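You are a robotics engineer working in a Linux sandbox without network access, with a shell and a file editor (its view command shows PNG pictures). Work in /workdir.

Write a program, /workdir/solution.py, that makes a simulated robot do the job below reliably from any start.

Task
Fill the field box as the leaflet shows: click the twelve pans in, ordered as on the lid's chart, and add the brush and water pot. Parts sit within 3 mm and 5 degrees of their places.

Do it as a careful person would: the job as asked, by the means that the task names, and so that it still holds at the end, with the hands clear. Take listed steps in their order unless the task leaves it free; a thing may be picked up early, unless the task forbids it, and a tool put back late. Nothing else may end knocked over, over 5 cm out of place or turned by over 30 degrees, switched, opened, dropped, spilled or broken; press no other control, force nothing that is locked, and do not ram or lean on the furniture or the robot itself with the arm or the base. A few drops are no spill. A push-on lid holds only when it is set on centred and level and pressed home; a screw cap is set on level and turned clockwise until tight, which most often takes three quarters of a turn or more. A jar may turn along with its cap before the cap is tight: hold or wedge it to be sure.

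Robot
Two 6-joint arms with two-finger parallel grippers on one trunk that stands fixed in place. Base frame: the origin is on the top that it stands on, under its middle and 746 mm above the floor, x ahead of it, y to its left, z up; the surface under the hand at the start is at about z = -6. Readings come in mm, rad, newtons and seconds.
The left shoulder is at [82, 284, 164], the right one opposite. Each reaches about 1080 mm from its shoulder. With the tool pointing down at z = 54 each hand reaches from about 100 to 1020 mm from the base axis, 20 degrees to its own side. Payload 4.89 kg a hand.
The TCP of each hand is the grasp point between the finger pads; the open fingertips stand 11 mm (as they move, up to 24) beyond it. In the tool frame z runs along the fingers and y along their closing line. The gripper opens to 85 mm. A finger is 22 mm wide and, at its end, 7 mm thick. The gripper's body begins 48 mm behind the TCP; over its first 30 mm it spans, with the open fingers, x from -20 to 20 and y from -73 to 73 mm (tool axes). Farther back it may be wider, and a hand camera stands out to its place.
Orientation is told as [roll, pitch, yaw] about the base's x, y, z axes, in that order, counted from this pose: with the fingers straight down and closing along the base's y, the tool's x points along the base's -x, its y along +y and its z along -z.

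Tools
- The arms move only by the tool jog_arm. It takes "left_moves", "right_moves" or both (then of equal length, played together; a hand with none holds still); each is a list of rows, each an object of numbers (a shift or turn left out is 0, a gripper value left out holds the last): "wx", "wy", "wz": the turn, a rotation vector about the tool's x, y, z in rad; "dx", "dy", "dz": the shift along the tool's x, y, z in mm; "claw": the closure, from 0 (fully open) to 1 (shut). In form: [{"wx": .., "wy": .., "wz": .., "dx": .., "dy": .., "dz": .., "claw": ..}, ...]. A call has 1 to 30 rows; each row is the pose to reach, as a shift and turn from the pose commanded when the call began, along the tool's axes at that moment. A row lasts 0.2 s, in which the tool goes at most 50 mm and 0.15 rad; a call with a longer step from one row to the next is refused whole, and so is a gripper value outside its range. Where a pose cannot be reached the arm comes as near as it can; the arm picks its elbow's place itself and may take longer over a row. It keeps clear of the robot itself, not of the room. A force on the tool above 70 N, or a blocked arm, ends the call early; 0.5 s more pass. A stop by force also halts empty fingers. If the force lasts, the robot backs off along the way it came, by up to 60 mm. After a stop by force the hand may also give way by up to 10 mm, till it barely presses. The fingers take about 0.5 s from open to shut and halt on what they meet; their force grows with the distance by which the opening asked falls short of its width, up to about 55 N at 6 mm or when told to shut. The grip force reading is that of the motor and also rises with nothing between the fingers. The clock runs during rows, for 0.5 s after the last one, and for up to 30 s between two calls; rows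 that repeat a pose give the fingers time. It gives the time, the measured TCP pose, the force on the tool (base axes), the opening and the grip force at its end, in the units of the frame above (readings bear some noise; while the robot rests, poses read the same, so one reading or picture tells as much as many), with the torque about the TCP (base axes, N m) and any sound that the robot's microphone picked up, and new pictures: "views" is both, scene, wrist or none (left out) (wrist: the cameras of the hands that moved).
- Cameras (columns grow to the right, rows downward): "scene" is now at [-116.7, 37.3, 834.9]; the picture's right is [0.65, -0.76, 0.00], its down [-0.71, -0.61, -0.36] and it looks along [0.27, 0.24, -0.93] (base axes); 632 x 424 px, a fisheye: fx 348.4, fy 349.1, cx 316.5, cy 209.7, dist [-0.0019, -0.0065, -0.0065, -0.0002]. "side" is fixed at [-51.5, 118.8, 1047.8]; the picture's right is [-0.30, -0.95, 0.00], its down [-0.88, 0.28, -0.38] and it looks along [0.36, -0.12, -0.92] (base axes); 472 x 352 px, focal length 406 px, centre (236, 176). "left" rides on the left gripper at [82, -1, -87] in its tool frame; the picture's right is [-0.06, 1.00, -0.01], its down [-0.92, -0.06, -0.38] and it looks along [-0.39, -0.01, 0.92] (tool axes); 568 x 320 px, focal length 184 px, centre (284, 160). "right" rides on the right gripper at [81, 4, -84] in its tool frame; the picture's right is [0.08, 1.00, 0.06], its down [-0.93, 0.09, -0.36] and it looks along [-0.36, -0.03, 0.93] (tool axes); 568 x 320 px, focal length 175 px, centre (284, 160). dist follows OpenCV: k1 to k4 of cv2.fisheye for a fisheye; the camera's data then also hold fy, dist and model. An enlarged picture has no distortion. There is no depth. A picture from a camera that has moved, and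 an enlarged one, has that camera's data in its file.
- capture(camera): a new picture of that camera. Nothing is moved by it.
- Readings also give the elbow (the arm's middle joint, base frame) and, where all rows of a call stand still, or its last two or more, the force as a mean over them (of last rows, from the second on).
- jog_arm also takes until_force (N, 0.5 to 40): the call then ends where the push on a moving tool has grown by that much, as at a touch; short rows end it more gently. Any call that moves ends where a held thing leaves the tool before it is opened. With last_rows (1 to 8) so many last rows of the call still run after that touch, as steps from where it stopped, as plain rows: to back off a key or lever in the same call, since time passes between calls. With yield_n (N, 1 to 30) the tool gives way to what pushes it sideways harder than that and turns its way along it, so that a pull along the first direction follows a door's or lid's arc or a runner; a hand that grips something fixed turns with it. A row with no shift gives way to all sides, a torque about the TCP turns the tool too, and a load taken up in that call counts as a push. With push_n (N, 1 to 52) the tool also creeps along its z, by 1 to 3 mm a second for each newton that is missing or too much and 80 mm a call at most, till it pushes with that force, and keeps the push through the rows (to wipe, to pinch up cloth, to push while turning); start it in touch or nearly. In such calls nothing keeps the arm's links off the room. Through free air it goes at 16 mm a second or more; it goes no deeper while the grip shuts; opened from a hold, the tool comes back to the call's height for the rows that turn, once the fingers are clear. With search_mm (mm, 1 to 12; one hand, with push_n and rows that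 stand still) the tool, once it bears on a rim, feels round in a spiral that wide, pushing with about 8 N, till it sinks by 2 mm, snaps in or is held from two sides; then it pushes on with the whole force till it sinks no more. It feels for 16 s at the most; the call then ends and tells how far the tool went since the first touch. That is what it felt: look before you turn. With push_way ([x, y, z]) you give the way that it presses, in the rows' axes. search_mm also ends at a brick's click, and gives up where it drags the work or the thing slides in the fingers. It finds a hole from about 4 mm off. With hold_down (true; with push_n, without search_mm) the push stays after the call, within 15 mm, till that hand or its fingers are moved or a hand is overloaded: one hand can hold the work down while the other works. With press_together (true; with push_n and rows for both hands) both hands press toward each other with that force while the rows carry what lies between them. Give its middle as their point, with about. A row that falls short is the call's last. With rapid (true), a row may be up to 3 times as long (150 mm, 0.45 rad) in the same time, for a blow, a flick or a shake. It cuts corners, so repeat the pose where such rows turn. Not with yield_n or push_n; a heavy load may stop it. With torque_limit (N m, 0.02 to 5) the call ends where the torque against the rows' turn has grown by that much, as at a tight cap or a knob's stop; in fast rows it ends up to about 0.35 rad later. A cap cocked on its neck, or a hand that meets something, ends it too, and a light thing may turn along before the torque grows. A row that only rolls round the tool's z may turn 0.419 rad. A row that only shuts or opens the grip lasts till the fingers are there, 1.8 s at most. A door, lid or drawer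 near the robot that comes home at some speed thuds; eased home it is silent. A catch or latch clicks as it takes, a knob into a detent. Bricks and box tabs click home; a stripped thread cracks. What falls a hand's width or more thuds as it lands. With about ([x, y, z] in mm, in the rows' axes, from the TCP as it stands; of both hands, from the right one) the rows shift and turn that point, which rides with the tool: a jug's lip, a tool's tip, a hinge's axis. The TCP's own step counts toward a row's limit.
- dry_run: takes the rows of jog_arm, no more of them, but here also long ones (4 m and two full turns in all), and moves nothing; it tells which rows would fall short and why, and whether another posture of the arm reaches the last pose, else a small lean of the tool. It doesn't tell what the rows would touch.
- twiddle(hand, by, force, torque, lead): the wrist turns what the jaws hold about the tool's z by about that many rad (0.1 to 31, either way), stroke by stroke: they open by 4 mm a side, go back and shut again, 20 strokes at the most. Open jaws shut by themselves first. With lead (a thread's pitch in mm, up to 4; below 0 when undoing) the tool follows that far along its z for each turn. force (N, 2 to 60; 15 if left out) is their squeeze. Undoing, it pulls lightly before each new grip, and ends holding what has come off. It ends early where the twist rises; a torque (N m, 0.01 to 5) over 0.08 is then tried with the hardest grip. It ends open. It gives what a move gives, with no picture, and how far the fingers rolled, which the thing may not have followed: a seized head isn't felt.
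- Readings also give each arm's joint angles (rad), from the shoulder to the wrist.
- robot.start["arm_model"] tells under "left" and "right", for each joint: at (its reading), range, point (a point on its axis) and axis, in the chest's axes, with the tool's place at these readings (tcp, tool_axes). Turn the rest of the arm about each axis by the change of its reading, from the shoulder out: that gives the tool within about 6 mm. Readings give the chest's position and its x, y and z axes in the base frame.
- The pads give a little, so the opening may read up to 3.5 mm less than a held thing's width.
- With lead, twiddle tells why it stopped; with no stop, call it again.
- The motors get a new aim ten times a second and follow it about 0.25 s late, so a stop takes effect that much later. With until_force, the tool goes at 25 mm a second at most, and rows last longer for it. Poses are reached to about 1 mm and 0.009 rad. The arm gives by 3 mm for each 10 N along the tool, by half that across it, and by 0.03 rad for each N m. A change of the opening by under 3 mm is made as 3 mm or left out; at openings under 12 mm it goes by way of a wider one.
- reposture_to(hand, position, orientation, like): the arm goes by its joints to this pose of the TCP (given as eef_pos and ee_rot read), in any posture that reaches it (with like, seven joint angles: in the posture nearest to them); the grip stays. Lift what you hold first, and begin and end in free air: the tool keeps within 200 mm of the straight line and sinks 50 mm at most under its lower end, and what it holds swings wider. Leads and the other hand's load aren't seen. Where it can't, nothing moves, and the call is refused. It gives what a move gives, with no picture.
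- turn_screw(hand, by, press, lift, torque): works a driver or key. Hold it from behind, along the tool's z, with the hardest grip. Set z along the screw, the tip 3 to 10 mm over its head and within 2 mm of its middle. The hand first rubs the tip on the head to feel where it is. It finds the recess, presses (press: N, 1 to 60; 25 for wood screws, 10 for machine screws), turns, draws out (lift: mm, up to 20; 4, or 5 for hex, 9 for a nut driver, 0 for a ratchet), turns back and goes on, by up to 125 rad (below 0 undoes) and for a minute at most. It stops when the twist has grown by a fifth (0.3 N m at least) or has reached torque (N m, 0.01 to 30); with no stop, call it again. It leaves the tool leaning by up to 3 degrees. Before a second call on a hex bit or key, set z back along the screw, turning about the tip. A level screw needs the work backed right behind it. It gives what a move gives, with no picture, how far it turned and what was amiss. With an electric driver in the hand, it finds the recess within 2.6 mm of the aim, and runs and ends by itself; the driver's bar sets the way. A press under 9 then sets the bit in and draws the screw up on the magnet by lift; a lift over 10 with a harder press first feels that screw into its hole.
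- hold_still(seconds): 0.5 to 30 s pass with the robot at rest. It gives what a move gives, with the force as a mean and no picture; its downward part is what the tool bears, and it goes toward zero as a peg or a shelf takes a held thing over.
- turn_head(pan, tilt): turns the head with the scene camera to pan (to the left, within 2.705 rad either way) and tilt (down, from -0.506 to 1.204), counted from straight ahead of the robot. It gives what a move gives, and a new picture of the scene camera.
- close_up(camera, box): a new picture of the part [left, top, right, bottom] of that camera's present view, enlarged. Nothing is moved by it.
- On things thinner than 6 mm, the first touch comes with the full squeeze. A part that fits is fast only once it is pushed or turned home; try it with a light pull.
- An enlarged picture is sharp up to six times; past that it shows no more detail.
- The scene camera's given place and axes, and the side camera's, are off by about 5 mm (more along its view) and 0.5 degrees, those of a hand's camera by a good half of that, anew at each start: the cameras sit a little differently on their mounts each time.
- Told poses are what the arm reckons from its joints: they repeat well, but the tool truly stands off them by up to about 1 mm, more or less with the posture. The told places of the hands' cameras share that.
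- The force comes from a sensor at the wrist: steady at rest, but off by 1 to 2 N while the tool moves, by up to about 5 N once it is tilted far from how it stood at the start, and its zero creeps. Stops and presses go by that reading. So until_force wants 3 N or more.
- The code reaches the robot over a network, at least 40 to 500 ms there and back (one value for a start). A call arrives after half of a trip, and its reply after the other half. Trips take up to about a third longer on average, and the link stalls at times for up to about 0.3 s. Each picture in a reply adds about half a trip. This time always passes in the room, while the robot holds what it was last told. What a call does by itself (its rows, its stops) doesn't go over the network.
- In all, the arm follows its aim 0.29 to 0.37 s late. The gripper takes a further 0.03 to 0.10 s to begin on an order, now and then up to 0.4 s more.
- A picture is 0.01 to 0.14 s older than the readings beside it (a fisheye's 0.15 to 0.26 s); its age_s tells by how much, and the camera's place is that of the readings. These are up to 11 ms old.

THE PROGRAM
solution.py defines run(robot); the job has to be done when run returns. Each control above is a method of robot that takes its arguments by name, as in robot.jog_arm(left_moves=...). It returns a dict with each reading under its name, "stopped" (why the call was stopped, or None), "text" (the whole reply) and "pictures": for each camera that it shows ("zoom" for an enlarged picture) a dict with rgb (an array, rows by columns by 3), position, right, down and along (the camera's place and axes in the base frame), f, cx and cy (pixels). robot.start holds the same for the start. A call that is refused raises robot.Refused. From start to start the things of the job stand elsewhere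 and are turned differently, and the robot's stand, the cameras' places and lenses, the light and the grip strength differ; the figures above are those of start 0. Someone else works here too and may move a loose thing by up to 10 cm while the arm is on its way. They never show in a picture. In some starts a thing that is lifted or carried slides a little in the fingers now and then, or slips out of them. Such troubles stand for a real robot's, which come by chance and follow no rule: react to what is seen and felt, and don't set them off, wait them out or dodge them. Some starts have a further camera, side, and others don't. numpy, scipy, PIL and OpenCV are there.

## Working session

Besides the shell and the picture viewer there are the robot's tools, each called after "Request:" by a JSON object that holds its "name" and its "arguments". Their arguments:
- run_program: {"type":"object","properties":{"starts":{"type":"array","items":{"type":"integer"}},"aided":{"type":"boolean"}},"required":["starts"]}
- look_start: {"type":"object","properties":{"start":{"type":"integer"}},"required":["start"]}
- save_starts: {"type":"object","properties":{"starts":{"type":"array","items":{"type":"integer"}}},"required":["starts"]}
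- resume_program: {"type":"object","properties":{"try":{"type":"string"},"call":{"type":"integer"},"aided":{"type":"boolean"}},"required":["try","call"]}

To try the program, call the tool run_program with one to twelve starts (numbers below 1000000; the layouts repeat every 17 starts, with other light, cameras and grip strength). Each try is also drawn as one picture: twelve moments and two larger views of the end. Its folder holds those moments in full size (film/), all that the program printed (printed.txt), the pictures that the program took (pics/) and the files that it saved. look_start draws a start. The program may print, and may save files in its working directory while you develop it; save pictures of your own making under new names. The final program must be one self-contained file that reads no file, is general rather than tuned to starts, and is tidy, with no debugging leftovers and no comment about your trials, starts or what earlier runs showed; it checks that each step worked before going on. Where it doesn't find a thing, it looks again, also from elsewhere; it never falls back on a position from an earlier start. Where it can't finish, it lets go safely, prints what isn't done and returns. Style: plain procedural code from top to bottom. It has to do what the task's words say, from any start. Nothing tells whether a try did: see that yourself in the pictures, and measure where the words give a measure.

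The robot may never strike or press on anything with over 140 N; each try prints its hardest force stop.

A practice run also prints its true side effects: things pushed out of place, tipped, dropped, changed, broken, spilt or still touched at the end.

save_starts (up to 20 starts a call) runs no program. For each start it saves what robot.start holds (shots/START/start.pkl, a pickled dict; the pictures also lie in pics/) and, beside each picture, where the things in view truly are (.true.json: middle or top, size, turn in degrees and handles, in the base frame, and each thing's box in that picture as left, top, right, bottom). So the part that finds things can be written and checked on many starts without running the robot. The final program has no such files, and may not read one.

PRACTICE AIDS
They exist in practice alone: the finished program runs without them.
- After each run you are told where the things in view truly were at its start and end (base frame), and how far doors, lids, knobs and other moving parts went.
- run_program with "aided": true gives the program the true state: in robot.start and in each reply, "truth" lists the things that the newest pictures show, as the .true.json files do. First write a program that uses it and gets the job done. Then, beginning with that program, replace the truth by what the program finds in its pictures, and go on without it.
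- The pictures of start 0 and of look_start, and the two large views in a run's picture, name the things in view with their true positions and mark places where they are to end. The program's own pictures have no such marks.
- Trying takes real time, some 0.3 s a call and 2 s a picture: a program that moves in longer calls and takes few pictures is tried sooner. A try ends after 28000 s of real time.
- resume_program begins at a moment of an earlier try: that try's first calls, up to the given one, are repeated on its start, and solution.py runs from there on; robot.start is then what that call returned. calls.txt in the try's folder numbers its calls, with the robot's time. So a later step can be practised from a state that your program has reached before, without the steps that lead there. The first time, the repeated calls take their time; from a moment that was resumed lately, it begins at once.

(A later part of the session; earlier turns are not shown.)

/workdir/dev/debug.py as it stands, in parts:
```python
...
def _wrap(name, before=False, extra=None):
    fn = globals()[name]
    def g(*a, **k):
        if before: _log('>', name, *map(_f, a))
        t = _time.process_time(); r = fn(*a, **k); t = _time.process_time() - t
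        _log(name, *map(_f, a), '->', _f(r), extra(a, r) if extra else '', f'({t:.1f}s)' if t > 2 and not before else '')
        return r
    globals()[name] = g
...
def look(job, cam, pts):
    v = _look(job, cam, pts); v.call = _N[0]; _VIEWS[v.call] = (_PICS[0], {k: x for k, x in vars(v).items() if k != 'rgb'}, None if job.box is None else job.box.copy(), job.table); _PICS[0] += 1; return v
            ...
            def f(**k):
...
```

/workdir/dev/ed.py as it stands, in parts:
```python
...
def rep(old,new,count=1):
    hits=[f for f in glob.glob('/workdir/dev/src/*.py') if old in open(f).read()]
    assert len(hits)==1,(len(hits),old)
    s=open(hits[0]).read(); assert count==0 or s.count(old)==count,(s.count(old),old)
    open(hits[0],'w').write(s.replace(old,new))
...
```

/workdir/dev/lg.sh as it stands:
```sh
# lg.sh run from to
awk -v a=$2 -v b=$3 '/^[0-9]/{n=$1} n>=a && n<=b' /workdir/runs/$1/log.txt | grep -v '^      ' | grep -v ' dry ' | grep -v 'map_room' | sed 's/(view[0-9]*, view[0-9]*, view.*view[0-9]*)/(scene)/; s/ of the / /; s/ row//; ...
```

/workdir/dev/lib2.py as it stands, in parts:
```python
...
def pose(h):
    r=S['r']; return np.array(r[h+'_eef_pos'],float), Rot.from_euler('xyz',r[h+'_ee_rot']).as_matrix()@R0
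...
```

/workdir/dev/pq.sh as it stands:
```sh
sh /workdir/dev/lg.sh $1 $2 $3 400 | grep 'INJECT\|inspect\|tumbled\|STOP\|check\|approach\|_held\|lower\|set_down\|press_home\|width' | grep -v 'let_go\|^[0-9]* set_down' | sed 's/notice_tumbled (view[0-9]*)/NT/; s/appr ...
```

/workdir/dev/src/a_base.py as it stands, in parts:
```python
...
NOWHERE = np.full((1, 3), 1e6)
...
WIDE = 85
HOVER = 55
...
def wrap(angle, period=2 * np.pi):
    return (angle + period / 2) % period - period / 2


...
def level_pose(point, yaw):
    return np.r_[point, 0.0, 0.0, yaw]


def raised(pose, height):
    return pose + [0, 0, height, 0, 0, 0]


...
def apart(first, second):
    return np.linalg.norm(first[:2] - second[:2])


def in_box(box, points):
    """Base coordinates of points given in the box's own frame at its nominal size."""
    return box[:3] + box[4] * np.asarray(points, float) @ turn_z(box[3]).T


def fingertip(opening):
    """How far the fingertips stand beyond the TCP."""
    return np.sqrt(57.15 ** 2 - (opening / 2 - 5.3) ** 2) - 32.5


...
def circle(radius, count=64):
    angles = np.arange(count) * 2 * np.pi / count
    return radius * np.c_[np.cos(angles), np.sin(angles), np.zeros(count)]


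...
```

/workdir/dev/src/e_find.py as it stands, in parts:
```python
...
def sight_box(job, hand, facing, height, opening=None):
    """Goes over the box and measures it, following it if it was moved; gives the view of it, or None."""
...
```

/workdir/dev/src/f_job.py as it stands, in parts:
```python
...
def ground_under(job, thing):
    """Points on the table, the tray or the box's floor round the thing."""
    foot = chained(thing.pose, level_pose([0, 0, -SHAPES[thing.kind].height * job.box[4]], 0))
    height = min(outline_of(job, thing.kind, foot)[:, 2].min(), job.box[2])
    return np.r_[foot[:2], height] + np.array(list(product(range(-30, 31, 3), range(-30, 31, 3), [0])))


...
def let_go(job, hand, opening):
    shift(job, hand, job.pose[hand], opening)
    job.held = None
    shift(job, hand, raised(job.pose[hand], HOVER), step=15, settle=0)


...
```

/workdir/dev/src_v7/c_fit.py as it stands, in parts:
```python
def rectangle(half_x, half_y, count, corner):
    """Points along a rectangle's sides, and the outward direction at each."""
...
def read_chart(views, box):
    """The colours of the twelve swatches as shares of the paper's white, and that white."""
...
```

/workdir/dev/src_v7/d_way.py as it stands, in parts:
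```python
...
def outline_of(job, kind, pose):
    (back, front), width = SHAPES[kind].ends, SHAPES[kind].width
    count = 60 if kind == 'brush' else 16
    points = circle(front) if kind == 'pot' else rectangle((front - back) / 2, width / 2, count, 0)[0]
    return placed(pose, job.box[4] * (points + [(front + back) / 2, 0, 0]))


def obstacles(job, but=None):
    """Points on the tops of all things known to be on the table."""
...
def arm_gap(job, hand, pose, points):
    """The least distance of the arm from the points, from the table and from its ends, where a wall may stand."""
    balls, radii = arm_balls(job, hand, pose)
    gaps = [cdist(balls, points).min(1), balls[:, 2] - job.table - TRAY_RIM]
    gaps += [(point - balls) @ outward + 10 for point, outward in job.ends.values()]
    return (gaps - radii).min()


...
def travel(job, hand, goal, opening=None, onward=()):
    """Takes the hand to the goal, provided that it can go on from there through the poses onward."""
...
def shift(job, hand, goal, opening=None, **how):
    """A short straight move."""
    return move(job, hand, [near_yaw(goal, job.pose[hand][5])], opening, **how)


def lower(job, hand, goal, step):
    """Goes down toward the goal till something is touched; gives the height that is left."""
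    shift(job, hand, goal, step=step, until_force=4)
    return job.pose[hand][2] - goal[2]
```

```bash
cd /workdir/dev/src; cat f_job.py
```

```text
def grip_on(job, part, thing, hand, turn, lean, slide, spare, rise):
    """One way to take the thing. It is direct if, so held, it can go into the box or, if it has tumbled, be rolled."""
    shape, s = SHAPES[thing.kind], job.box[4]
    crosswise = thing.kind != 'pot' and abs(np.sin(turn)) > 0.5
    width = s * (np.ptp(shape.ends) if crosswise else shape.width)
    along = slide - 13 * lean
    if thing.kind in ROLLED:
        direct = turn == rise == 0 and lean < 0 and slide == -5 and np.hypot(*thing.pose[3:5]) < 0.3
    else:
        direct = not (crosswise or lean or slide or rise)
        along += direct * part.off_centre * (SIDE[hand] if thing.kind == 'pan' else np.cos(turn))
    depth = shape.grip_depth * s - 9 * abs(lean) - rise
    tips = chained(chained(thing.pose, level_pose([0, 0, 0], turn)), np.array([along, 0, -depth, 0, lean, 0]))
    return SimpleNamespace(hand=hand, pose=chained(tips, level_pose([0, 0, fingertip(width)], 0)), width=width,
                           direct=direct, lean=lean, slide=slide, spare=spare, rise=rise,
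                           bite=depth + 11 * abs(np.sin(lean)))


def approach(job, part, thing):
    """Chooses the best grip within reach and takes the open hand above it."""
    points = obstacles(job, thing)

    def cost(grip):
        arm_room = min(arm_gap(job, grip.hand, raised(grip.pose, up), points) for up in (0, HOVER))
        finger_room = finger_gap(grip.pose, grip.width + grip.spare, np.vstack([points, thing.rims]))
        swing = abs(unwound(job, grip.hand, grip.pose)[5] - job.pose[grip.hand][5])
        misses = [np.cos(grip.pose[5] - pose[5]) ** 2 + np.allclose(grip.pose[3:], pose[3:], atol=0.15)
                  for pose in job.missed if apart(pose, grip.pose) < 25]
        return (3 * (not grip.direct) + 3 * abs(grip.lean) + (grip.slide != 0) - 0.2 * grip.spare + grip.rise
                + 0.1 * swing + 0.5 * (job.busy != grip.hand) + np.clip(-SIDE[grip.hand] * thing.pose[1] / 80, 0, 2)
                + 0.5 * max(5 - arm_room, 0) + 2 * max(1.5 + len(misses) - finger_room, 0) + 6 * (finger_room < -1)
                + 2 * sum(misses))

    shape = SHAPES[thing.kind]
    turns = np.linspace(0, 2 * np.pi, shape.turns, endpoint=False)
    choices = product(SIDE, turns, LEANS, shape.slides, (10, 4), (0, 4))
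    grips = [grip_on(job, part, thing, *choice) for choice in choices]
    for grip in sorted((grip for grip in grips if grip.bite > 1.8), key=cost):
        if travel(job, grip.hand, raised(grip.pose, HOVER), WIDE, [grip.pose]):
            return grip
    raise RuntimeError(f'the {part.name} is out of reach')


def rims_near(job, view, thing, half):
    """Points on the trays' rims round the thing. A tray's outline is its foot from outside, its rim from inside."""
    known = np.vstack([obstacles(job) - [0, 0, down] for down in (0, 5, 10)]
                      + [share * outline_of(job, other.kind, other.pose) + (1 - share) * other.pose[:3]
                         for other in job.things for share in (0.2, 0.6)])
    rims = []
    for height, side in ((job.table, -1), (job.table + TRAY_RIM, 1)):
        plan = plan_of([view], np.r_[thing.pose[:2], height], (half, half), 1.0)
        warmth = cv2.GaussianBlur(np.log((plan.rgb[..., 0] + 8) / (plan.rgb[..., 2] + 8)), (0, 0), 1)
        slope = np.stack([*np.gradient(warmth)[::-1], 0 * warmth], -1)
        steep = np.linalg.norm(slope, axis=-1)
        edge = plan.seen & (steep > 0.09) & (side * (slope * (plan.points - view.origin)).sum(-1) > 0)
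        points, outward = plan.points[edge], slope[edge] / steep[edge][:, None]
        new = (cdist(points, on_level(view, project(view, known), height)).min(1) > 4) & ~over_box(job, points)
        rims += [points[new], points[new] - 4 * outward[new]]
    return np.vstack(rims) * [1, 1, 0] + [0, 0, job.table + TRAY_RIM]


def ground_under(job, thing):
    """Points on the table, the tray or the box's floor round the thing."""
    foot = chained(thing.pose, level_pose([0, 0, -SHAPES[thing.kind].height * job.box[4]], 0))
    height = min(outline_of(job, thing.kind, foot)[:, 2].min(), job.box[2])
    return np.r_[foot[:2], height] + np.array(list(product(range(-30, 31, 3), range(-30, 31, 3), [0])))


def measure_upright(job, views, thing):
    sight = views[-1].origin - thing.pose[:3]
    slack = [5, 5, 10, 0.3 * (thing.kind == 'pan'), 0.3, 0.2]
    fits = [FITS[thing.kind](views, thing.pose + level_pose(sight * up / sight[2], 0), slack, job.box[4])
            for up in (0, 8, 16)]
    thing.pose, quality = max(fits, key=lambda fit: fit[1])
    if quality < 0.55 or thing.kind == 'pot' and thing.pose[2] < job.table + 30 * job.box[4]:
        forget(job, thing)
        return None
    return thing


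def measure_tumbled(job, hand, views, thing):
    """Takes more views from all round, and fits the thing's body to them."""
    yaw, s, kind = job.pose[hand][5], job.box[4], SHAPES[thing.kind].upright
    for turn in (1.6, 3.1, -1.6):
        stand = level_pose(thing.pose[:3] + [0, 0, HOVER + 20], yaw + turn)
        if arm_gap(job, hand, stand, job.leaflet) > 10 and travel(job, hand, stand):
            views = views + [look(job, hand, thing.pose[:3] + circle(70))]
    body = BODIES[kind](s)
    spread = np.array(list(product(range(-12, 13, 4), range(-12, 13, 4), range(-8, 13, 5))))
    seeds = np.r_[thing.pose[:2], job.table + body.height] + spread
    for found, _ in tumbled_things(job, views, [1 / len(views)] * len(views), body, seeds, thing.pose[5]):
        if found.kind == 'wall':
            found.pose = toward_bottom(views, found.pose, s)
        if found.kind == 'back':
            view = facing_view(views, found.pose)
            top, quality = fit_pan([view], found.pose, [3, 3, 3, 0.2, 0.2, 0.1], s)
            found.gaps = colour_gaps(job, view, top)
            if quality > 0.7 and found.gaps.min() < 0.2:
                found.kind, found.pose = 'pan', top
        job.things = [found] + [other for other in job.things if kind == 'pan' or SHAPES[other.kind].upright != kind]
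        return found
    return None


def inspect(job, hand, thing):
    """Measures the thing under the hand from two sides or more; gives None if it is not there."""
    above, views = job.pose[hand], []
    half = 110 if thing.kind == 'brush' else 70
    stands = [chained(above, level_pose([0, aside, 0], 0)) for aside in (-45, 45)]
    for stand in sorted(stands, key=lambda stand: -min(arm_gap(job, hand, stand, job.leaflet), 40) - stand[2]):
        if travel(job, hand, stand):
            views.append(look(job, hand, thing.pose[:3] + circle(half)))
            break
    travel(job, hand, above)
    views.append(look(job, hand, thing.pose[:3] + circle(half)))
    forget(job, thing)
    kind, reach = SHAPES[thing.kind].upright, 18 if thing.kind in ROLLED else 30
    seen = notice(job, views[-1:], np.r_[thing.pose[:2], job.table], (half, half), [kind])
    found = min(seen, key=lambda other: apart(other.pose, thing.pose), default=None)
    found = measure_upright(job, views, found) if found and apart(found.pose, thing.pose) < reach else None
    if not found and kind in BODIES and (thing.kind in ROLLED or from_slips(job, thing) < 120 or doubts_on(job, thing)):
        found = measure_tumbled(job, hand, views, thing)
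    if not found:
        job.missed.append(above)
        return None
    if found.kind != 'brush' and np.hypot(*found.pose[3:5]) < 0.13:
        found.pose[3:5] = 0
    found.rims = np.vstack([rims_near(job, views[-1], found, half - 25), ground_under(job, found)])
    return found


def pick_up(job, part, sighting):
    """Looks at the thing closely and lifts it; tells whether it is in the hand."""
    thing = inspect(job, approach(job, part, sighting).hand, sighting)
    if not thing or wanted(job, part) is not thing:
        job.doubts.append(sighting)
        return False
    if part.clicked and apart(thing.pose, place_of(job, part)) < 9:
        part.done = True
        forget(job, thing)
        return False
    grip = approach(job, part, thing)
    hand, up = grip.hand, level_pose(turn_of(thing.pose).apply([0, 0, 1]), 0)
    shift(job, hand, grip.pose + 30 * up, grip.width + grip.spare)
    short = lower(job, hand, grip.pose, 2) / up[2]
    round_it = short < np.clip(grip.bite - 1.5, 2, 6)
    if round_it:
        shift(job, hand, grip.pose + (short + 0.5 if job.reading['stopped'] else 0) * up, grip.width - SQUEEZE)
    if not round_it or abs(width_of(job, hand) - grip.width) > 2.2:
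        if width_of(job, hand) < grip.width - 2.2:
            job.doubts.append(thing)
        job.missed.append(grip.pose)
        let_go(job, hand, grip.width + grip.spare)
        return False
    job.held = SimpleNamespace(thing=thing, grip=grip, pose=chained(inverse(job.pose[hand]), thing.pose))
    forget(job, thing)
    shift(job, hand, raised(grip.pose, HOVER), step=20, settle=0)
    return still_held(job)


def still_held(job):
    if job.held and width_of(job, job.held.grip.hand) < job.held.grip.width - 2.4:
        job.slips.append(job.pose[job.held.grip.hand])
        job.held = None
    return job.held is not None


def let_go(job, hand, opening):
    shift(job, hand, job.pose[hand], opening)
    job.held = None
    shift(job, hand, raised(job.pose[hand], HOVER), step=15, settle=0)


def measure_held(job):
    """Looks how the thing sits in the fingers; tells whether it could be made out."""
    hand, kind = job.held.grip.hand, job.held.thing.kind
    tool = job.pose[hand]
    guess = chained(tool, job.held.pose)
    view = look(job, hand, guess[:3] + circle(25 - SHAPES[kind].ends[0]))
    slack = [4, 4, 0.3, 0, 0.005, 0.05] if kind == 'brush' else [4, 4, 6, 0.02, 0.3, 0.05]
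    pose, quality = FITS[kind]([view], guess, slack, job.box[4])
    if quality < (0.45 if kind == 'brush' else 0.55):
        return False
    job.held.pose = chained(inverse(tool), pose)
    return True


def tool_for(job, pose):
    """The tool's pose that puts the held thing at this pose, or at one that looks the same."""
    hand, kind = job.held.grip.hand, job.held.thing.kind
    turns = np.linspace(0, 2 * np.pi, {'pan': 2, 'brush': 1, 'pot': 72}[kind], endpoint=False)
    tools = [chained(chained(pose, level_pose([0, 0, 0], turn)), inverse(job.held.pose)) for turn in turns]
    return max(tools, key=lambda tool: SIDE[hand] * np.cos(tool[5] - pose[5]))


def set_down(job, part):
    """Puts the held thing on a clear spot where a direct grip can take it, and rolls it on if it has tumbled."""
    hand, thing, s = job.held.grip.hand, job.held.thing, job.box[4]
    shape, points = SHAPES[thing.kind], obstacles(job)
    clutter = np.vstack([points, job.clutter])[:, :2]
    roll = ROLL * (thing.kind in ROLLED and job.held.grip.direct)
    height = job.table + s * (shape.height * np.cos(roll) + shape.ends[1] * np.sin(roll))
    job.awkward.append(thing.pose)
    options = []
    for x, y, yaw in product(range(180, 441, 20), range(-300, 301, 20), np.arange(4) * np.pi / 2):
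        spot = level_pose([x, y, height], yaw)
        if from_arms(job, spot[:3]) < 290 or over_box(job, spot[:3]):
            continue
        goal = chained(spot + [0, 0, 0, 0, roll, 0], inverse(job.held.pose))
        there = SimpleNamespace(kind=thing.kind, pose=spot)
        again = grip_on(job, part, there, hand, 0, -0.35 * (thing.kind in ROLLED), 0, 0, 0).pose
        room = cdist(outline_of(job, thing.kind, spot)[::4, :2], clutter).min()
        arm_room = min(arm_gap(job, hand, pose, points) for pose in (goal, again))
        swing = abs(unwound(job, hand, goal)[5] - job.pose[hand][5])
        cost = (max(30 - room, 0) + max(15 - arm_room, 0) + 0.02 * np.hypot(x - 330, y - SIDE[hand] * 150)
                + 0.5 * swing + 5 * sum(apart(spot, pose) < 30 for pose in job.awkward))
        options.append((cost, yaw, goal, again))
    while options:
        _, yaw, goal, again = min(options, key=lambda option: option[0])
        options = [option for option in options if option[1] != yaw or apart(option[2], goal) > 50]
        if travel(job, hand, raised(goal, HOVER), onward=[goal, again]):
            if lower(job, hand, raised(goal, -6), 1.5) < 20 and still_held(job):
                middle = placed(chained(job.pose[hand], job.held.pose), [0, 0, -s * shape.height / 2])
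                thing.kind, thing.rims = ROLLED[thing.kind] if roll else thing.kind, NOWHERE
                thing.pose = raised(level_pose(middle, yaw), s * SHAPES[thing.kind].height / 2)
                job.things.insert(0, thing)
                let_go(job, hand, width_of(job, hand) + 10)
                if roll:
                    # Tilted this far, the fingers may have no room beside the arm to open wide.
                    shift(job, hand, raised(again, HOVER))
                return
            shift(job, hand, raised(goal, HOVER), settle=0)
        if not still_held(job):
            return
    put_back(job)


def put_back(job):
    """Lets go of what is held where it was taken from."""
    if still_held(job):
        grip = job.held.grip
        travel(job, grip.hand, raised(grip.pose, HOVER))
        lower(job, grip.hand, raised(job.pose[grip.hand], job.table - job.pose[grip.hand][2]), 1.5)
        let_go(job, grip.hand, grip.width + grip.spare)


def push(job, hand, unloaded, most, lowest):
    """Presses down step by step till there is a click, that much force or the tool is that low; then eases off."""
    aim = job.pose[hand][:3]
    for _ in range(16):
        force = force_on(job, hand) - unloaded
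        if 'snap' in job.heard or force[2] > most or job.pose[hand][2] < lowest:
            break
        # The arm bends sideways under the load, so each step also gives way to the side force.
        step = np.r_[force[:2] / 6, -2.2]
        shift(job, hand, job.pose[hand] + level_pose(step, 0), settle=0)
        aim = job.pose[hand][:3] if job.reading['stopped'] else aim + step
    sunk = job.pose[hand][2] < lowest
    shift(job, hand, job.pose[hand] + level_pose(job.pose[hand][:3] - aim, 0), step=4, settle=0)
    return sunk


def press_on_rim(job, part, hand):
    """For clips too stiff for the grip: lets go of the pan and presses on it with the fingertips."""
    let_go(job, hand, width_of(job, hand) + 6)
    top = raised(level_pose(place_of(job, part)[:3], job.pose[hand][5]), fingertip(15))
    shift(job, hand, raised(top, 12), 15)
    unloaded = force_on(job, hand)
    if lower(job, hand, raised(top, -2), 1) < 7:
        push(job, hand, unloaded, 58, top[2] - 2)


def press_home(job, part, goal):
    """Lowers the part into its place and presses, a pan till it clicks; tells whether it is home."""
    hand = job.held.grip.hand
    job.heard = ''
    if not shift(job, hand, raised(goal, 16)):
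        return False
    if part.kind == 'pot':
        shift(job, hand, raised(goal, 14), 0)
    unloaded = force_on(job, hand)
    on_edge = lower(job, hand, raised(goal, -4), 1.5) > 7
    if part.kind == 'pan':
        shift(job, hand, job.pose[hand], 0, settle=1)
    elif part.kind == 'pot' and on_edge:
        shift(job, hand, job.pose[hand], push_n=8, search_mm=5)
    sunk = push(job, hand, unloaded, 15, goal[2] + 3.5) and still_held(job)
    if part.kind != 'pan':
        return sunk
    if sunk:
        push(job, hand, unloaded, 50, goal[2])
        if 'snap' not in job.heard and still_held(job):
            press_on_rim(job, part, hand)
    part.clicked = 'snap' in job.heard
    return part.clicked


def put_in(job, part):
    """Carries the held part to its place and seats it, or else sets it down to be taken anew."""
    hand = job.held.grip.hand
    for _ in range(2 if job.held.grip.direct and job.held.thing.kind == part.kind else 0):
        goal = tool_for(job, place_of(job, part))
        height = goal[2] - job.box[2] + HOVER - 5
        if not (sight_box(job, hand, goal[5] - job.box[3], height) and still_held(job) and measure_held(job)):
            break
        goal = tool_for(job, place_of(job, part))
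        depth = place_of(job, part)[2] - goal[2] + fingertip(job.held.grip.width) + 11 * abs(goal[4])
        if abs(goal[3:5]).max() > 0.15 or not 0.45 < depth / SHAPES[part.kind].grip_depth / job.box[4] < 1.58:
            break
        if shift(job, hand, raised(goal, 35), settle=0) and press_home(job, part, goal):
            if job.held:
                let_go(job, hand, width_of(job, hand) + 6)
            return True
        shift(job, hand, np.r_[job.pose[hand][:2], goal[2] + HOVER, job.pose[hand][3:]], step=15)
        if not still_held(job):
            break
    if still_held(job):
        set_down(job, part)
    return False


def check(job, parts):
    """Looks whether these parts sit in their places."""
    hand = job.busy or 'right'
    if not sight_box(job, hand, np.pi * (hand == 'right'), 100, WIDE):
        raise RuntimeError('the box is not to be seen any more')
    for part in parts:
        place = place_of(job, part)
        if part.kind == 'pot':
            travel(job, hand, job.pose[hand] + level_pose(place[:3] - job.box[:3], 0))
        view = look(job, hand, place[:3] + circle(25 - SHAPES[part.kind].ends[0]))
        pose, quality = FITS[part.kind]([view], place, [3, 3, 0.5, 0.02, 0.05, 0.1], job.box[4])
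        miss = chained(inverse(place), pose)
        part.done = quality > 0.55 and np.linalg.norm(miss[:3]) < 2.5 and np.linalg.norm(miss[3:]) < 0.08


def fill_in(job, part):
    """Brings the part into its place, however often it has to be looked for and taken anew."""
    job.missed, job.awkward, job.doubts = [], [], []
    part.earlier = part.earlier or head_views(job)
    for _ in range(25):
        if pick_up(job, part, search(job, part)) and put_in(job, part):
            check(job, [part])
        if part.done:
            part.earlier = None
            return
    raise RuntimeError(f'the {part.name} would not go in')


def list_parts():
    """The parts in the leaflet's order, each with its place in the box."""
    parts = [dict(kind='pan', name=f'pan {column + 1} of the {"back" if row > 0 else "front"} row', seat=seat,
                  place=[(column - 2.5) * 23.6, 30.2 * row, 11], off_centre=OFF_CENTRE[column])
             for seat, (row, column) in enumerate(SEATS)]
    parts.append(dict(kind='brush', name='brush', place=[-20.2, 0, 12.7], off_centre=8))
    parts.append(dict(kind='pot', name='water pot', place=[RING, 0, 31.6], off_centre=0))
    return [SimpleNamespace(done=False, clicked=False, earlier=None, **part) for part in parts]


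def begin(robot):
    job = SimpleNamespace(robot=robot, reading=robot.start, heard='', parts=list_parts(), things=[], held=None,
                          busy=None, trail=[], box=None, table=0.0, leaflet=NOWHERE, clutter=None, ends={},
                          missed=[], awkward=[], doubts=[], slips=[],
                          pose={}, shoulder={}, lens={}, fix={}, gauge={}, chart={})
    for hand in SIDE:
        job.pose[hand] = read_pose(job, hand)
        job.shoulder[hand] = np.add(robot.start['chest position'], robot.start['arm_model'][hand]['point'][0])
        view = as_view(robot.start['pictures'].get(hand) or robot.capture(camera=hand)['pictures'][hand])
        axes = tool_axes(job.pose[hand])
        view.origin, view.axes = axes.T @ (view.origin - job.pose[hand][:3]), axes.T @ view.axes
        job.lens[hand] = view
    return job


def attempt(job, step, *details):
    """Does one step; if it can't be finished, says why and frees the hand."""
    try:
        step(job, *details)
        return True
    except (RuntimeError, job.robot.Refused) as trouble:
        print('Trouble:', trouble)
        put_back(job)
        return False


def run(robot):
    job = begin(robot)
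    missing = job.parts
    if attempt(job, set_up):
        for _ in range(3):
            for part in missing:
                attempt(job, fill_in, part)
            attempt(job, check, [part for part in job.parts if part.done])
            missing = [part for part in job.parts if not part.done]
            if not missing:
                break
    for hand in SIDE:
        park(job, hand)
    print('Not in place: ' + ', '.join(part.name for part in missing) if missing else 'The field box is filled.')
```

```bash
cd /workdir; cat dev/pv.py; sh dev/pq.sh 048_start205 700 1100 | cut -c1-220; echo; sh dev/pq.sh 048_start205 1379 1700 | cut -c1-220
```

```text
from data import *
# pv.py run cols call...
def one(c):
    run,c=c.split(':') if ':' in c else (sys.argv[1],c)
    V=pickle.load(open(glob.glob(f'/workdir/runs/{run}')[0]+'/views.pkl','rb')); k=min(V,key=lambda k:abs(k-int(c)))
    im=runview(run,k).rgb.astype(np.uint8).copy()
    if im.shape[0]>330: im=cv2.resize(im,None,fx=320/im.shape[0],fy=320/im.shape[0],interpolation=cv2.INTER_AREA)
    return cv2.putText(im,f'{run[4:]} {k}',(3,12),0,.45,(255,255,0),1)
save('a.png',[one(c) for c in sys.argv[3:]],int(sys.argv[2]))
 lower> 7.83
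723 inspect pan[340.1 112.0 14.7 0.618 0.529 -0.564]#2:0.05/0.34 E[-0.1 0.6 0.2] 2 tilt 43  a left w29 2.37 l0.35 s5 sp 4 rise 0 False lower> 6.50
748 inspect pan[339.8 112.4 13.9 0.616 0.529 -0.583]#2:0.05/0.34 E[-0.4 1.0 -0.7] 1 tilt 44  a left w19 1.03 l0.7 s5 sp 4 rise 0 False lower> 5.88
773 inspect pan[340.2 112.1 15.1 0.610 0.543 -0.577]#2:0.05/0.35 E[0.0 0.7 0.5] 1 tilt 44  a left w19 -2.49 l0 s-5 sp 4 rise 0 False lower> 7.83
799 inspect pan[340.2 112.0 15.2 0.620 0.553 -0.578]#2:0.05/0.35 E[-0.0 -0.3 0.7] 1 tilt 45  a left w29 -0.58 l0 s0 sp 4 rise 0 True lower> 8.27
824 inspect pan[340.4 111.9 15.1 0.614 0.556 -0.584]#2:0.06/0.35 E[0.2 -0.4 0.5] 2 tilt 45  a left w19 -2.11 l-0.7 s-5 sp 4 rise 0 False lower> 5.28
852 inspect pan[340.2 112.2 15.2 0.622 0.525 -0.603]#2:0.06/0.34 E[0.2 -0.2 0.6] 0 tilt 45  a left w29 -0.81 l-0.35 s-5 sp 4 rise 0 False lower> 6.73
880 inspect pan[340.1 112.0 15.1 0.620 0.535 -0.600]#2:0.05/0.35 E[0.0 -0.3 0.5] 1 tilt 45  a left w29 -0.98 l-0.7 s-5 sp 4 rise 0 False lower> 8.43
908 inspect pan[340.0 112.3 14.7 0.622 0.529 -0.603]#2:0.06/0.34 E[-0.0 -0.0 0.2] 0 tilt 45  a left w19 0.83 l0.35 s5 sp 4 rise 0 False lower> 5.02
935 inspect pan[340.1 112.1 14.9 0.623 0.563 -0.579]#2:0.05/0.34 E[-0.1 -0.1 0.4] 2 tilt 45  a left w29 2.18 l0.7 s5 sp 4 rise 0 False lower> 9.19
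963 inspect pan[340.0 112.2 14.6 0.620 0.530 -0.604]#2:0.06/0.34 E[-0.0 -0.2 0.1] 0 tilt 45  a left w19 -2.31 l-0.35 s-5 sp 4 rise 0 False lower> 4.93
994 inspect pan[340.2 111.3 16.3 0.601 0.600 -0.661]#2:0.08/0.36 E[0.1 -1.0 1.9] 0 tilt 47  a right w29 2.48 l0 s0 sp 4 rise 0 True lower> 7.22
1023 inspect flank[335.0 119.8 17.6 0.703 -0.593 -1.533] E[1.1 0.1 -0.3] 132 tilt 49  a left w10 -3.10 l-0.7 s-10 sp 10 rise 0 False lower> -0.26 width 10.9 10.21 17.7
1075 > set_down pan 4 back lower> 13.09
1100 inspect pan[301.7 -303.3 13.8 0 0 2.194]#3:0.07/0.26 E[0.7 -0.3 0.7] -0 tilt 0 



1379 check None [True_] 
1410 inspect pan[230.1 364.1 7.3 0 0 1.294]#4:0.06/0.39 E[0.1 0.1 0.1] 0 tilt 0  a right w29 1.29 l0 s0 sp 10 rise 0 True lower> -0.01 width 29.7 29.47 18.3
1437 INJECT
1447 NT [('viole', [294.0, -100.0, 2.0], 180)]
1465 inspect back[294.2 -99.6 7.4 0 0 -0.393] E[0.2 0.4 0.3] 179 tilt 180  a right w19 1.18 l0 s-11 sp 4 rise 0 False lower> 6.98
1489 inspect back[294.5 -100.1 7.2 0 0 -0.373] E[0.5 -0.1 0.1] -179 tilt 180  a right w19 1.20 l0.7 s-11 sp 4 rise 4 False lower> 0.32
1494 jog right [292.8, -103.3, 32.3] [1.2, -1.0, 2.1] 15.7 STOP stopped in 4 (right hand): the held thing left the tool; the commanded pose is now the measured one
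1515 inspect back[296.2 -100.9 6.7 0 0 -0.251] E[0.2 0.1 -0.5] 180 tilt 180  a right w19 -1.82 l-0.7 s11 sp 10 rise 4 False lower> 3.99
1540 inspect back[296.1 -100.8 7.6 0 0 -0.215] E[0.1 0.2 0.5] -178 tilt 180  a right w29 2.93 l0 s-5 sp 4 rise 0 False lower> 8.06
1565 inspect back[296.5 -100.8 7.0 0 0 -0.228] E[0.5 0.2 -0.2] -179 tilt 180  a right w29 -0.23 l0 s2.5 sp 4 rise 0 False lower> 9.17
1588 inspect back[296.1 -100.8 7.5 0 0 -0.228] E[0.1 0.2 0.4] -179 tilt 180  a right w19 1.34 l0 s5 sp 4 rise 0 False lower> 6.72
1612 inspect back[296.1 -101.0 8.1 0 0 -0.257] E[0.1 -0.0 1.0] 179 tilt 180  a right w19 -1.83 l-0.7 s11 sp 4 rise 4 False lower> 0.93
1639 inspect back[296.6 -100.7 8.0 0 0 -0.236] E[0.6 0.3 0.9] -180 tilt 180  a right w29 -0.24 l0.35 s5 sp 4 rise 0 False lower> 4.49
1664 inspect back[296.3 -100.6 7.2 0 0 -0.249] E[0.3 0.4 0.1] 180 tilt 180  a right w19 -1.82 l0 s11 sp 4 rise 0 False lower> 7.19
1687 inspect back[296.4 -100.6 7.2 0 0 -0.244] E[0.4 0.4 0.1] -180 tilt 180  a right w29 2.90 l-0.7 s-11 sp 4 rise 0 False lower> 4.99
```

```bash
cd /workdir; sh dev/pq.sh 048_start209 355 800 | cut -c1-220; sed -n 425,436p runs/048_start205/calls.txt | cut -c1-200
```

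```text
355 press True 
361 check None [True_] 
392 inspect pan[273.8 381.6 9.8 0 0 2.454]#2:0.05/0.32 E[-0.2 -0.4 0.4] -0 tilt 0  a right w31 -0.69 l0 s0 sp 10 rise 0 True lower> -0.14 width 31.2 30.91 18.8
425 INJECT
436 NT [('magen', [37.0, 52.0, -3.0], 180)]

425 717.3 s jog_arm
426 717.3 s close_up
427 717.4 s dry_run
428 722.5 s jog_arm
429 726.7 s jog_arm
430 726.8 s close_up
431 732.0 s dry_run
432 735.8 s jog_arm
433 737.2 s jog_arm
434 740.2 s jog_arm
435 741.7 s jog_arm
436 743.1 s jog_arm
```

```bash
cd /workdir/dev; python3 pv.py 048_start205 2 426 430 1465 1461; cat x_inj.py; cd ..; sh dev/lg.sh 048_start209 425 700 200 | head -60
```

```text
_rng = np.random.default_rng(); _DROPPED = []; _put2 = put_in
def put_in(job, part):
    if part.name in _DROPPED or part.kind not in _KINDS or not job.held.grip.direct: return _put2(job, part)
    _DROPPED.append(part.name); h = job.held.grip.hand; O = obstacles(job)
    for _ in range(300):
        pose = np.r_[in_box(job.box, [_rng.uniform(-80, 80), _rng.uniform(-55, 55), 80]), 0, _rng.uniform(0.9, 1.3) if part.kind == 'pan' else _rng.uniform(0, 0.3), _rng.uniform(-3.1, 3.1)]
        way = [pose * [1, 1, 1, 1, k, 1] for k in (0, .3, .6, .8, 1)]
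        if min(min(arm_gap(job, h, p, O), (lambda b, r: (cdist(b, job.leaflet).min(1) - r).min() - 30)(*arm_balls(job, h, p))) for p in way) > 8 and travel(job, h, raised(way[0], 20), onward=[pose]):
            shift(job, h, pose); shift(job, h, pose, 45); shift(job, h, raised(way[0], 20), 0)
            _log('INJECT'); still_held(job); return False
    return _put2(job, part)
_KINDS = ('pan',)

_fill3 = fill_in; _N0 = [0]
def fill_in(job, part):
    _N0[0] = _N[0]; _fill3(job, part)
_search = search
def search(job, part):
    if _N[0] - _N0[0] > 650: raise SystemError('too long')
    return _search(job, part)
425 INJECT
425 LOST pan [199.9 108.7 101.7 0.002 0 -0.161] from [273.8 381.6 9.8 0 0 2.454] boxXY [23.0 -47.4 103.1]
436 follow_box (scene) -> True [245.4 135.3 -1.4 -1.493 1.030] 
436 notice (view429) 10 
436 blocks (view429, view364) 189 (end[255.9 376.7 24.0 0.324 0.182 -0.611] ERR cobalt [-73.4 61.3 5.6] 38 tilt 0, 0.30)
436 blocks (view430, view365) 91 (back[40.4 51.6 10.5 0.505 0.266 -0.897] ERR magent [4.7 2.1 9.0] -172 tilt 180, 0.53)
436 notice_tumbled (view429) (back[40.4 51.6 10.5 0.505 0.266 -0.897] ERR magent [4.7 2.1 9.0] -172 tilt 180) (4s) TRUE [('magen', [37.0, 52.0, -3.0], 180)]
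```

View /workdir/dev/a.png

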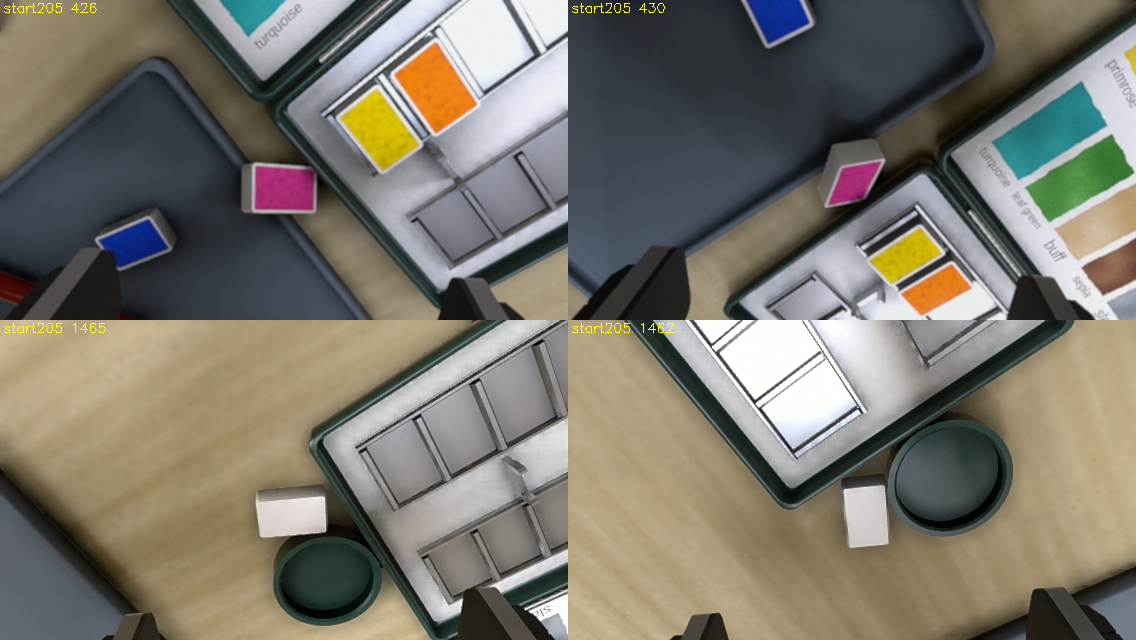

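```bash
cd /workdir/dev; cat mkres.py; cat build.sh; cat debug.py | cut -c1-260; cat ed.py
```

```text
import sys,re
run=sys.argv[1]; L=open(f'/workdir/runs/{run}/log.txt').read()
cal={h:(list(map(float,b.split())),list(map(float,f.split()))) for h,b,f in re.findall(r'calibrate  (\w+) -> True \[(.*?)\]\[(.*?)\]',L)}
print('resume at',re.search(r'^(\d+) > fill_in  water pot',L,flags=re.M)[1])
open('/workdir/dev/x_t.py','w').write(f'''
_CAL = {cal}
def calibrate(job, hand):
    box, fix = map(np.array, _CAL[hand]); job.fix[hand] = fix; job.gauge[hand] = box[[2, 4]]; job.table = box[2] - 6 * box[4]; job.box = box
    sight_box(job, hand, np.pi, 100, WIDE)
    job.chart[hand] = read_chart([look(job, hand, in_box(job.box, rectangle(85, 60, 2, 0)[0] + [0, 130, 0]))], job.box)
    for p in job.parts[:13]: p.done = True
    return True
_fill2 = fill_in
def fill_in(job, part):
    if not part.done: _fill2(job, part)
_rng = np.random.default_rng(); _DROPPED = []; _put2 = put_in
def put_in(job, part):
    if part.kind != 'pot' or len(_DROPPED) >= {sys.argv[2]} or not job.held.grip.direct or job.held.thing.kind != 'pot': return _put2(job, part)
    _DROPPED.append(part.name); h = job.held.grip.hand
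    for _ in range(30):
        xy = [[_rng.uniform(-80, 80), _rng.uniform(-75, -60)], [_rng.uniform(-80, 80), _rng.uniform(-18, 18)], [_rng.uniform(80, 135), _rng.uniform(-40, 40)], [_rng.uniform(-80, 80), _rng.uniform(60, 75)]][_rng.integers(4)]
        pose = np.r_[in_box(job.box, [*xy, 0])[:2], job.table + 97, 0, 0, _rng.uniform(-1.6, 1.6)]
        way = level_pose(turn_z(_rng.uniform(0, 6.3))[:, 0] * _rng.uniform(0, 25), 0)
        if min(arm_gap(job, h, pose + k * way, obstacles(job)) for k in (-1, 1)) > 3 and travel(job, h, pose - way, onward=[pose + way]):
            shift(job, h, pose + way, 60); shift(job, h, raised(pose + way, 20), 0)
            _log('INJECT'); still_held(job); park(job, h); job.robot.capture(camera='scene'); t = _true(part)
            _log('LANDED', part.kind, t['centre'], t['tilt'], _f((t['centre'] - job.box[:3]) @ turn_z(job.box[3])))
            job.missed, job.awkward, job.doubts = [], [], []; _OV[0] = 0
            _fill2(job, part)
            return False
    return _put2(job, part)
_ov = overviews; _OV = [0]
def overviews(job):
    for i, o in enumerate(_ov(job)):
        if i == 1:
            _OV[0] += 1
            if _OV[0] > 1: raise SystemError('lost')
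        yield o
''')
cd /workdir/dev; if [ "$1" = final ]; then cat src/*.py > ../solution.py; else cat src/*.py debug.py $1 > ../solution.py; fi; python3 -m py_compile ../solution.py; wc -l ../solution.py


import time as _time, pickle as _pickle
np.set_printoptions(suppress=True, precision=2, linewidth=250, floatmode='maxprec')
_LOG = open('log.txt', 'w'); _T = {}; _J = []; _N = [0]; _PICS = [0]
def _log(*a): print(_N[0], *a, file=_LOG, flush=True)
def _f(v):
    if isinstance(v, np.ndarray): return '[' + ' '.join(f'{x:.1f}' if i < 3 else f'{x:.3f}' for i, x in enumerate(v.ravel()[:11])) + ']'
    if isinstance(v, (float, np.floating)): return f'{v:.2f}'
    if isinstance(v, (tuple, list)): return '(' + ', '.join(map(_f, v)) + ')'
    if isinstance(v, SimpleNamespace):
        d = vars(v)
        if 'robot' in d: return ''
        if 'rgb' in d: return f"view{d.get('call', '')}"
        if 'name' in d: return v.name
        if 'rims' in d: return f'{v.kind}{_f(v.pose)}' + (f'#{v.gaps.argmin()}:{v.gaps.min():.2f}/{np.sort(v.gaps)[1]:.2f}' if v.kind == 'pan' else '') + _err(v.kind, v.pose)
        if 'slide' in d: return f'grip {v.hand} w{v.width:.0f} yaw {v.pose[5]:.2f} lean {v.lean} slide {v.slide} sp {v.spare} rise {v.rise} {v.direct}'
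    return str(v)[:30]
def _err(kind, pose):
    c = placed(pose, _J[0].box[4] * np.array({'pan': [0, 0, -5.2], 'brush': [20.2, 0, 0], 'pot': [0, 0, -15.6], 'back': [0, 0, -5.2], 'flank': [0, 0, -9.5], 'end': [0, 0, -15], 'wall': [0, 0, -21]}[kind]))
    ts = [t for n, t in _T.items() if n.endswith(SHAPES[kind].upright)]
    if not ts: return ''
    t = min(ts, key=lambda t: np.linalg.norm(c - t['centre']))
    return f" ERR {t['name'][:6]} {_f(c - t['centre'])} {np.degrees(wrap(pose[5] - np.radians(t['yaw']), np.pi if kind == 'pan' else 2 * np.pi)):.0f} tilt {t['tilt']}"
def _wrap(name, before=False, extra=None):
    fn = globals()[name]
    def g(*a, **k):
        if before: _log('>', name, *map(_f, a))
        t = _time.process_time(); r = fn(*a, **k); t = _time.process_time() - t
        _log(name, *map(_f, a), '->', _f(r), extra(a, r) if extra else '', f'({t:.1f}s)' if t > 2 and not before else '')
        return r
    globals()[name] = g
for _n in 'approach inspect press_home lower'.split(): _wrap(_n)
for _n in 'fill_in set_down put_in pick_up'.split(): _wrap(_n, _n in ('fill_in', 'set_down'))
for _n in 'sight_box follow_box find_box'.split(): _wrap(_n, extra=lambda a, r: _f(a[0].box))
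_wrap('calibrate', extra=lambda a, r: _f(a[0].box) + _f(a[0].fix.get(a[1])))
_wrap('map_room', extra=lambda a, r: _f(a[0].leaflet[14:15]) + _f(list(a[0].ends.values())) + str(len(a[0].clutter)))
_wrap('check', extra=lambda a, r: str([p.done for p in a[1]]).replace('np.', ''))
_wrap('measure_held', extra=lambda a, r: _f(a[0].held.pose))
_notice = notice
def notice(job, views, *a):
    r = _notice(job, views, *a); _log('notice', _f(views[:1]), len(r), *['\n      ' + _f(t) for t in r]); return r
for _k in FITS:
    def _g(views, guess, slack, s, k=_k, fn=FITS[_k]):
        r = fn(views, guess, slack, s); _FITS.append((k, [v.call for v in views], guess, slack, s, r, dict(_T))); _log('   fit', k, _f(views), 'moved', _f(chained(inverse(guess), r[0])), 'q', _f(r[1]), _err(k, r[0])); return r
    FITS[_k] = _g
_look = look
def look(job, cam, pts):
    v = _look(job, cam, pts); v.call = _N[0]; _VIEWS[v.call] = (_PICS[0], {k: x for k, x in vars(v).items() if k != 'rgb'}, None if job.box is None else job.box.copy(), job.table); _PICS[0] += 1; return v
_FITS = []; _VIEWS = {}; _V = [0]
_press = press_home
def press_home(*a):
    _V[0] = 1
    try: return _press(*a)
    finally: _V[0] = 0
_begin = begin
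def begin(robot):
    job = _begin(robot); _J.append(job)
    class Spy:
        Refused = robot.Refused
        def __getattr__(s, n):
            def f(**k):
                _N[0] += 1; r = getattr(robot, n)(**k)
                for t in r.get('truth', []): _T[t['name']] = t
                h = 'left' if 'left_moves' in k else 'right'
                if n == 'dry_run' and 'fall short' in r['text']: _log('   dry', r['text'][27:90].replace('\n', ' '))
                if 'search_mm' in k: _log('SEARCH', r['text'][:300].replace('\n', ' '))
                if n == 'jog_arm':
                    F = r[h + '_wrist_force']
                    if r['stopped'] or r.get('heard') or np.linalg.norm(F) > 4 or _V[0]:
                        _log('   jog', h, r[h + '_eef_pos'], F, r[h + '_width'], str(r.get('heard') or '').upper(), 'touch' if 'as much as' in str(r['stopped']) else 'STOP ' + r['stopped'][:130] if r['stopped'] else '')
                return r
            return f
    job.robot = Spy(); return job
_run = run
def run(robot):
    try: _run(robot)
    finally: _pickle.dump(_VIEWS, open('views.pkl', 'wb')); _pickle.dump(_FITS, open('fits.pkl', 'wb'))

_still = still_held
def still_held(job):
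    held = job.held; r = _still(job)
    if held and not r:
        _log('LOST', held.thing.kind, _f(job.pose[held.grip.hand]), 'from', _f(held.thing.pose), 'boxXY', _f((job.pose[held.grip.hand][:3] - job.box[:3]) @ turn_z(job.box[3])))
    return r
_fill = fill_in
_NAMES = dict(zip([(r, c) for r in (1, -1) for c in range(6)], 'primrose,marigold,vermilion,magenta,violet,cobalt,turquoise,leaf green,buff,sepia,slate,lamp black'.split(',')))
def _true(part): return _T.get({'brush': 'travel brush', 'pot': 'steel water pot'}.get(part.kind) or _NAMES[SEATS[part.seat]] + ' paint pan')
_nt = notice_tumbled
def notice_tumbled(job, views, part):
    kind = part.kind; t = _time.process_time(); _nt(job, views, part); _log('notice_tumbled', _f(views[:1]), _f([t for t in job.things if t.kind in ROLLED]), f'({_time.process_time() - t:.0f}s)', 'TRUE', [(n[:5], t['centre'], t['tilt']) for n, t in _T.items() 
_tp = tumbled_things
def tumbled_things(job, views, weights, body, seeds, yaw):
    r = _tp(job, views, weights, body, seeds, yaw)
    if r and (r[0][1] > 0.25 or len(views) > 1): _log('   blocks', _f(views), len(seeds), _f(r[0]))
    return r
_pick = pick_up
def pick_up(job, *a):
    n = len(job.missed); r = _pick(job, *a)
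    if len(job.missed) > n: _log('MISSED')
    if r: _log('   width', width_of(job, job.busy), _f(job.held.grip.width), job.reading[job.busy + '_grasp_force'])
    return r
_let = let_go
def let_go(job, hand, *a):
    _log('   let_go width', width_of(job, hand)); return _let(job, hand, *a)
_move = move; _LEAF = [None]
def move(job, hand, goals, *a, **k):
    P = split_way(job.pose[hand], goals, 25, 0.15)
    G = np.array([(lambda b, r: cdist(b, job.leaflet).min(1) - r)(*arm_balls(job, hand, p)) for p in P])
    if G.min() < 3: _log('   TIGHT', hand, f'{G.min():.0f} ball', G.min(0).argmin(), _f(P[G.min(1).argmin()]))
    t = _T.get('field box leaflet')
    if t and t['centre'] != _LEAF[0]:
        if _LEAF[0]: _log('LEAFLET MOVED', _LEAF[0], t['centre'])
        _LEAF[0] = t['centre']
    return _move(job, hand, goals, *a, **k)
import glob
def rep(old,new,count=1):
    hits=[f for f in glob.glob('/workdir/dev/src/*.py') if old in open(f).read()]
    assert len(hits)==1,(len(hits),old)
    s=open(hits[0]).read(); assert count==0 or s.count(old)==count,(s.count(old),old)
    open(hits[0],'w').write(s.replace(old,new))
def fn(name,new):
    import re
    for f in glob.glob('/workdir/dev/src/*.py'):
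        s=open(f).read(); m=re.search(r'^def '+name+r'\(.*?(?=\n\n\n|\n?\Z)',s,flags=re.S|re.M)
        if m:
            open(f,'w').write(s[:m.start()]+new.strip('\n')+s[m.end():] if new.strip() else s[:m.start()-3]+s[m.end():] if m.start()>3 else s[:m.start()]+s[m.end()+3:]); return
    raise KeyError(name)
```

```bash
cd /workdir/dev; cp -r src src_v8; cat > /tmp/e.py <<'EOF'
import sys; sys.path.insert(0,'/workdir/dev')
from ed import *
rep('''def pick_up(job, part, sighting):''','''def slide_clear(job, hand, thing):
    """Draws a pan that is hemmed in toward the most room, with the shut fingertips on its top."""
    points = np.vstack([obstacles(job, thing), thing.rims])
    walls = points[points[:, 2] > ground_under(job, thing)[0, 2] + 5, :2]
    ways = thing.pose[:2] + circle(20, 24)[:, None, :2] * np.linspace(0.2, 1, 5)[:, None]
    end = max(ways, key=lambda way: np.log(cdist(way, walls).min(1) + 1).sum())[-1]
    height = outline_of(job, thing.kind, thing.pose)[:, 2].max() + fingertip(1)
    yaw = job.pose[hand][5] + wrap(thing.pose[5] + np.pi / 2 - job.pose[hand][5], np.pi)
    top = level_pose([*thing.pose[:2], height], yaw)
    if arm_gap(job, hand, top, points) > 10 and travel(job, hand, raised(top, HOVER), 1, [top]):
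        shift(job, hand, raised(top, 20))
        if -10 < lower(job, hand, raised(top, -12), 1) - 12 < 2:
            shift(job, hand, np.r_[end, job.pose[hand][2] - 1.5, job.pose[hand][3:]], step=2, until_force=8)
        shift(job, hand, raised(job.pose[hand], HOVER), step=15, settle=0)


def pick_up(job, part, sighting):''')
rep('''        let_go(job, hand, grip.width + grip.spare)
        return False
    job.held =''','''        let_go(job, hand, grip.width + grip.spare)
        if part.kind == 'pan' and not round_it and sum(apart(pose, grip.pose) < 40 for pose in job.missed) % 2 == 0:
            slide_clear(job, hand, thing)
        return False
    job.held =''')
EOF
python3 /tmp/e.py
cat > mkres2.py <<'EOF'
import sys,re
run=sys.argv[1]; n=int(sys.argv[2]); L=open(f'/workdir/runs/{run}/log.txt').read()
cal={h:(list(map(float,b.split())),list(map(float,f.split()))) for h,b,f in re.findall(r'calibrate  (\w+) -> True \[(.*?)\]\[(.*?)\]',L)}
open('/workdir/dev/x_t.py','w').write(f'''
_CAL = {cal}
def calibrate(job, hand):
    box, fix = map(np.array, _CAL[hand]); job.fix[hand] = fix; job.gauge[hand] = box[[2, 4]]; job.table = box[2] - 6 * box[4]; job.box = box
    sight_box(job, hand, np.pi, 100, WIDE)
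    job.chart[hand] = read_chart([look(job, hand, in_box(job.box, rectangle(85, 60, 2, 0)[0] + [0, 130, 0]))], job.box)
    for p in job.parts[:{n}]: p.done = True
    return True
_wrap('slide_clear', True)
_fill2 = fill_in
def fill_in(job, part):
    if not part.done:
        job.things.insert(0, SimpleNamespace(kind='back', pose=level_pose([{sys.argv[3]}], 0), rims=NOWHERE)); job.slips.append(job.things[0].pose)
        _fill2(job, part); raise SystemError('finished')
_search = search
def search(job, part):
    if _N[0] > 400: raise SystemError('too long')
    return _search(job, part)
''')
EOF
python3 mkres2.py 048_start205 4 294,-100,7; sh build.sh x_t.py
```

```text
1605 ../solution.py
```

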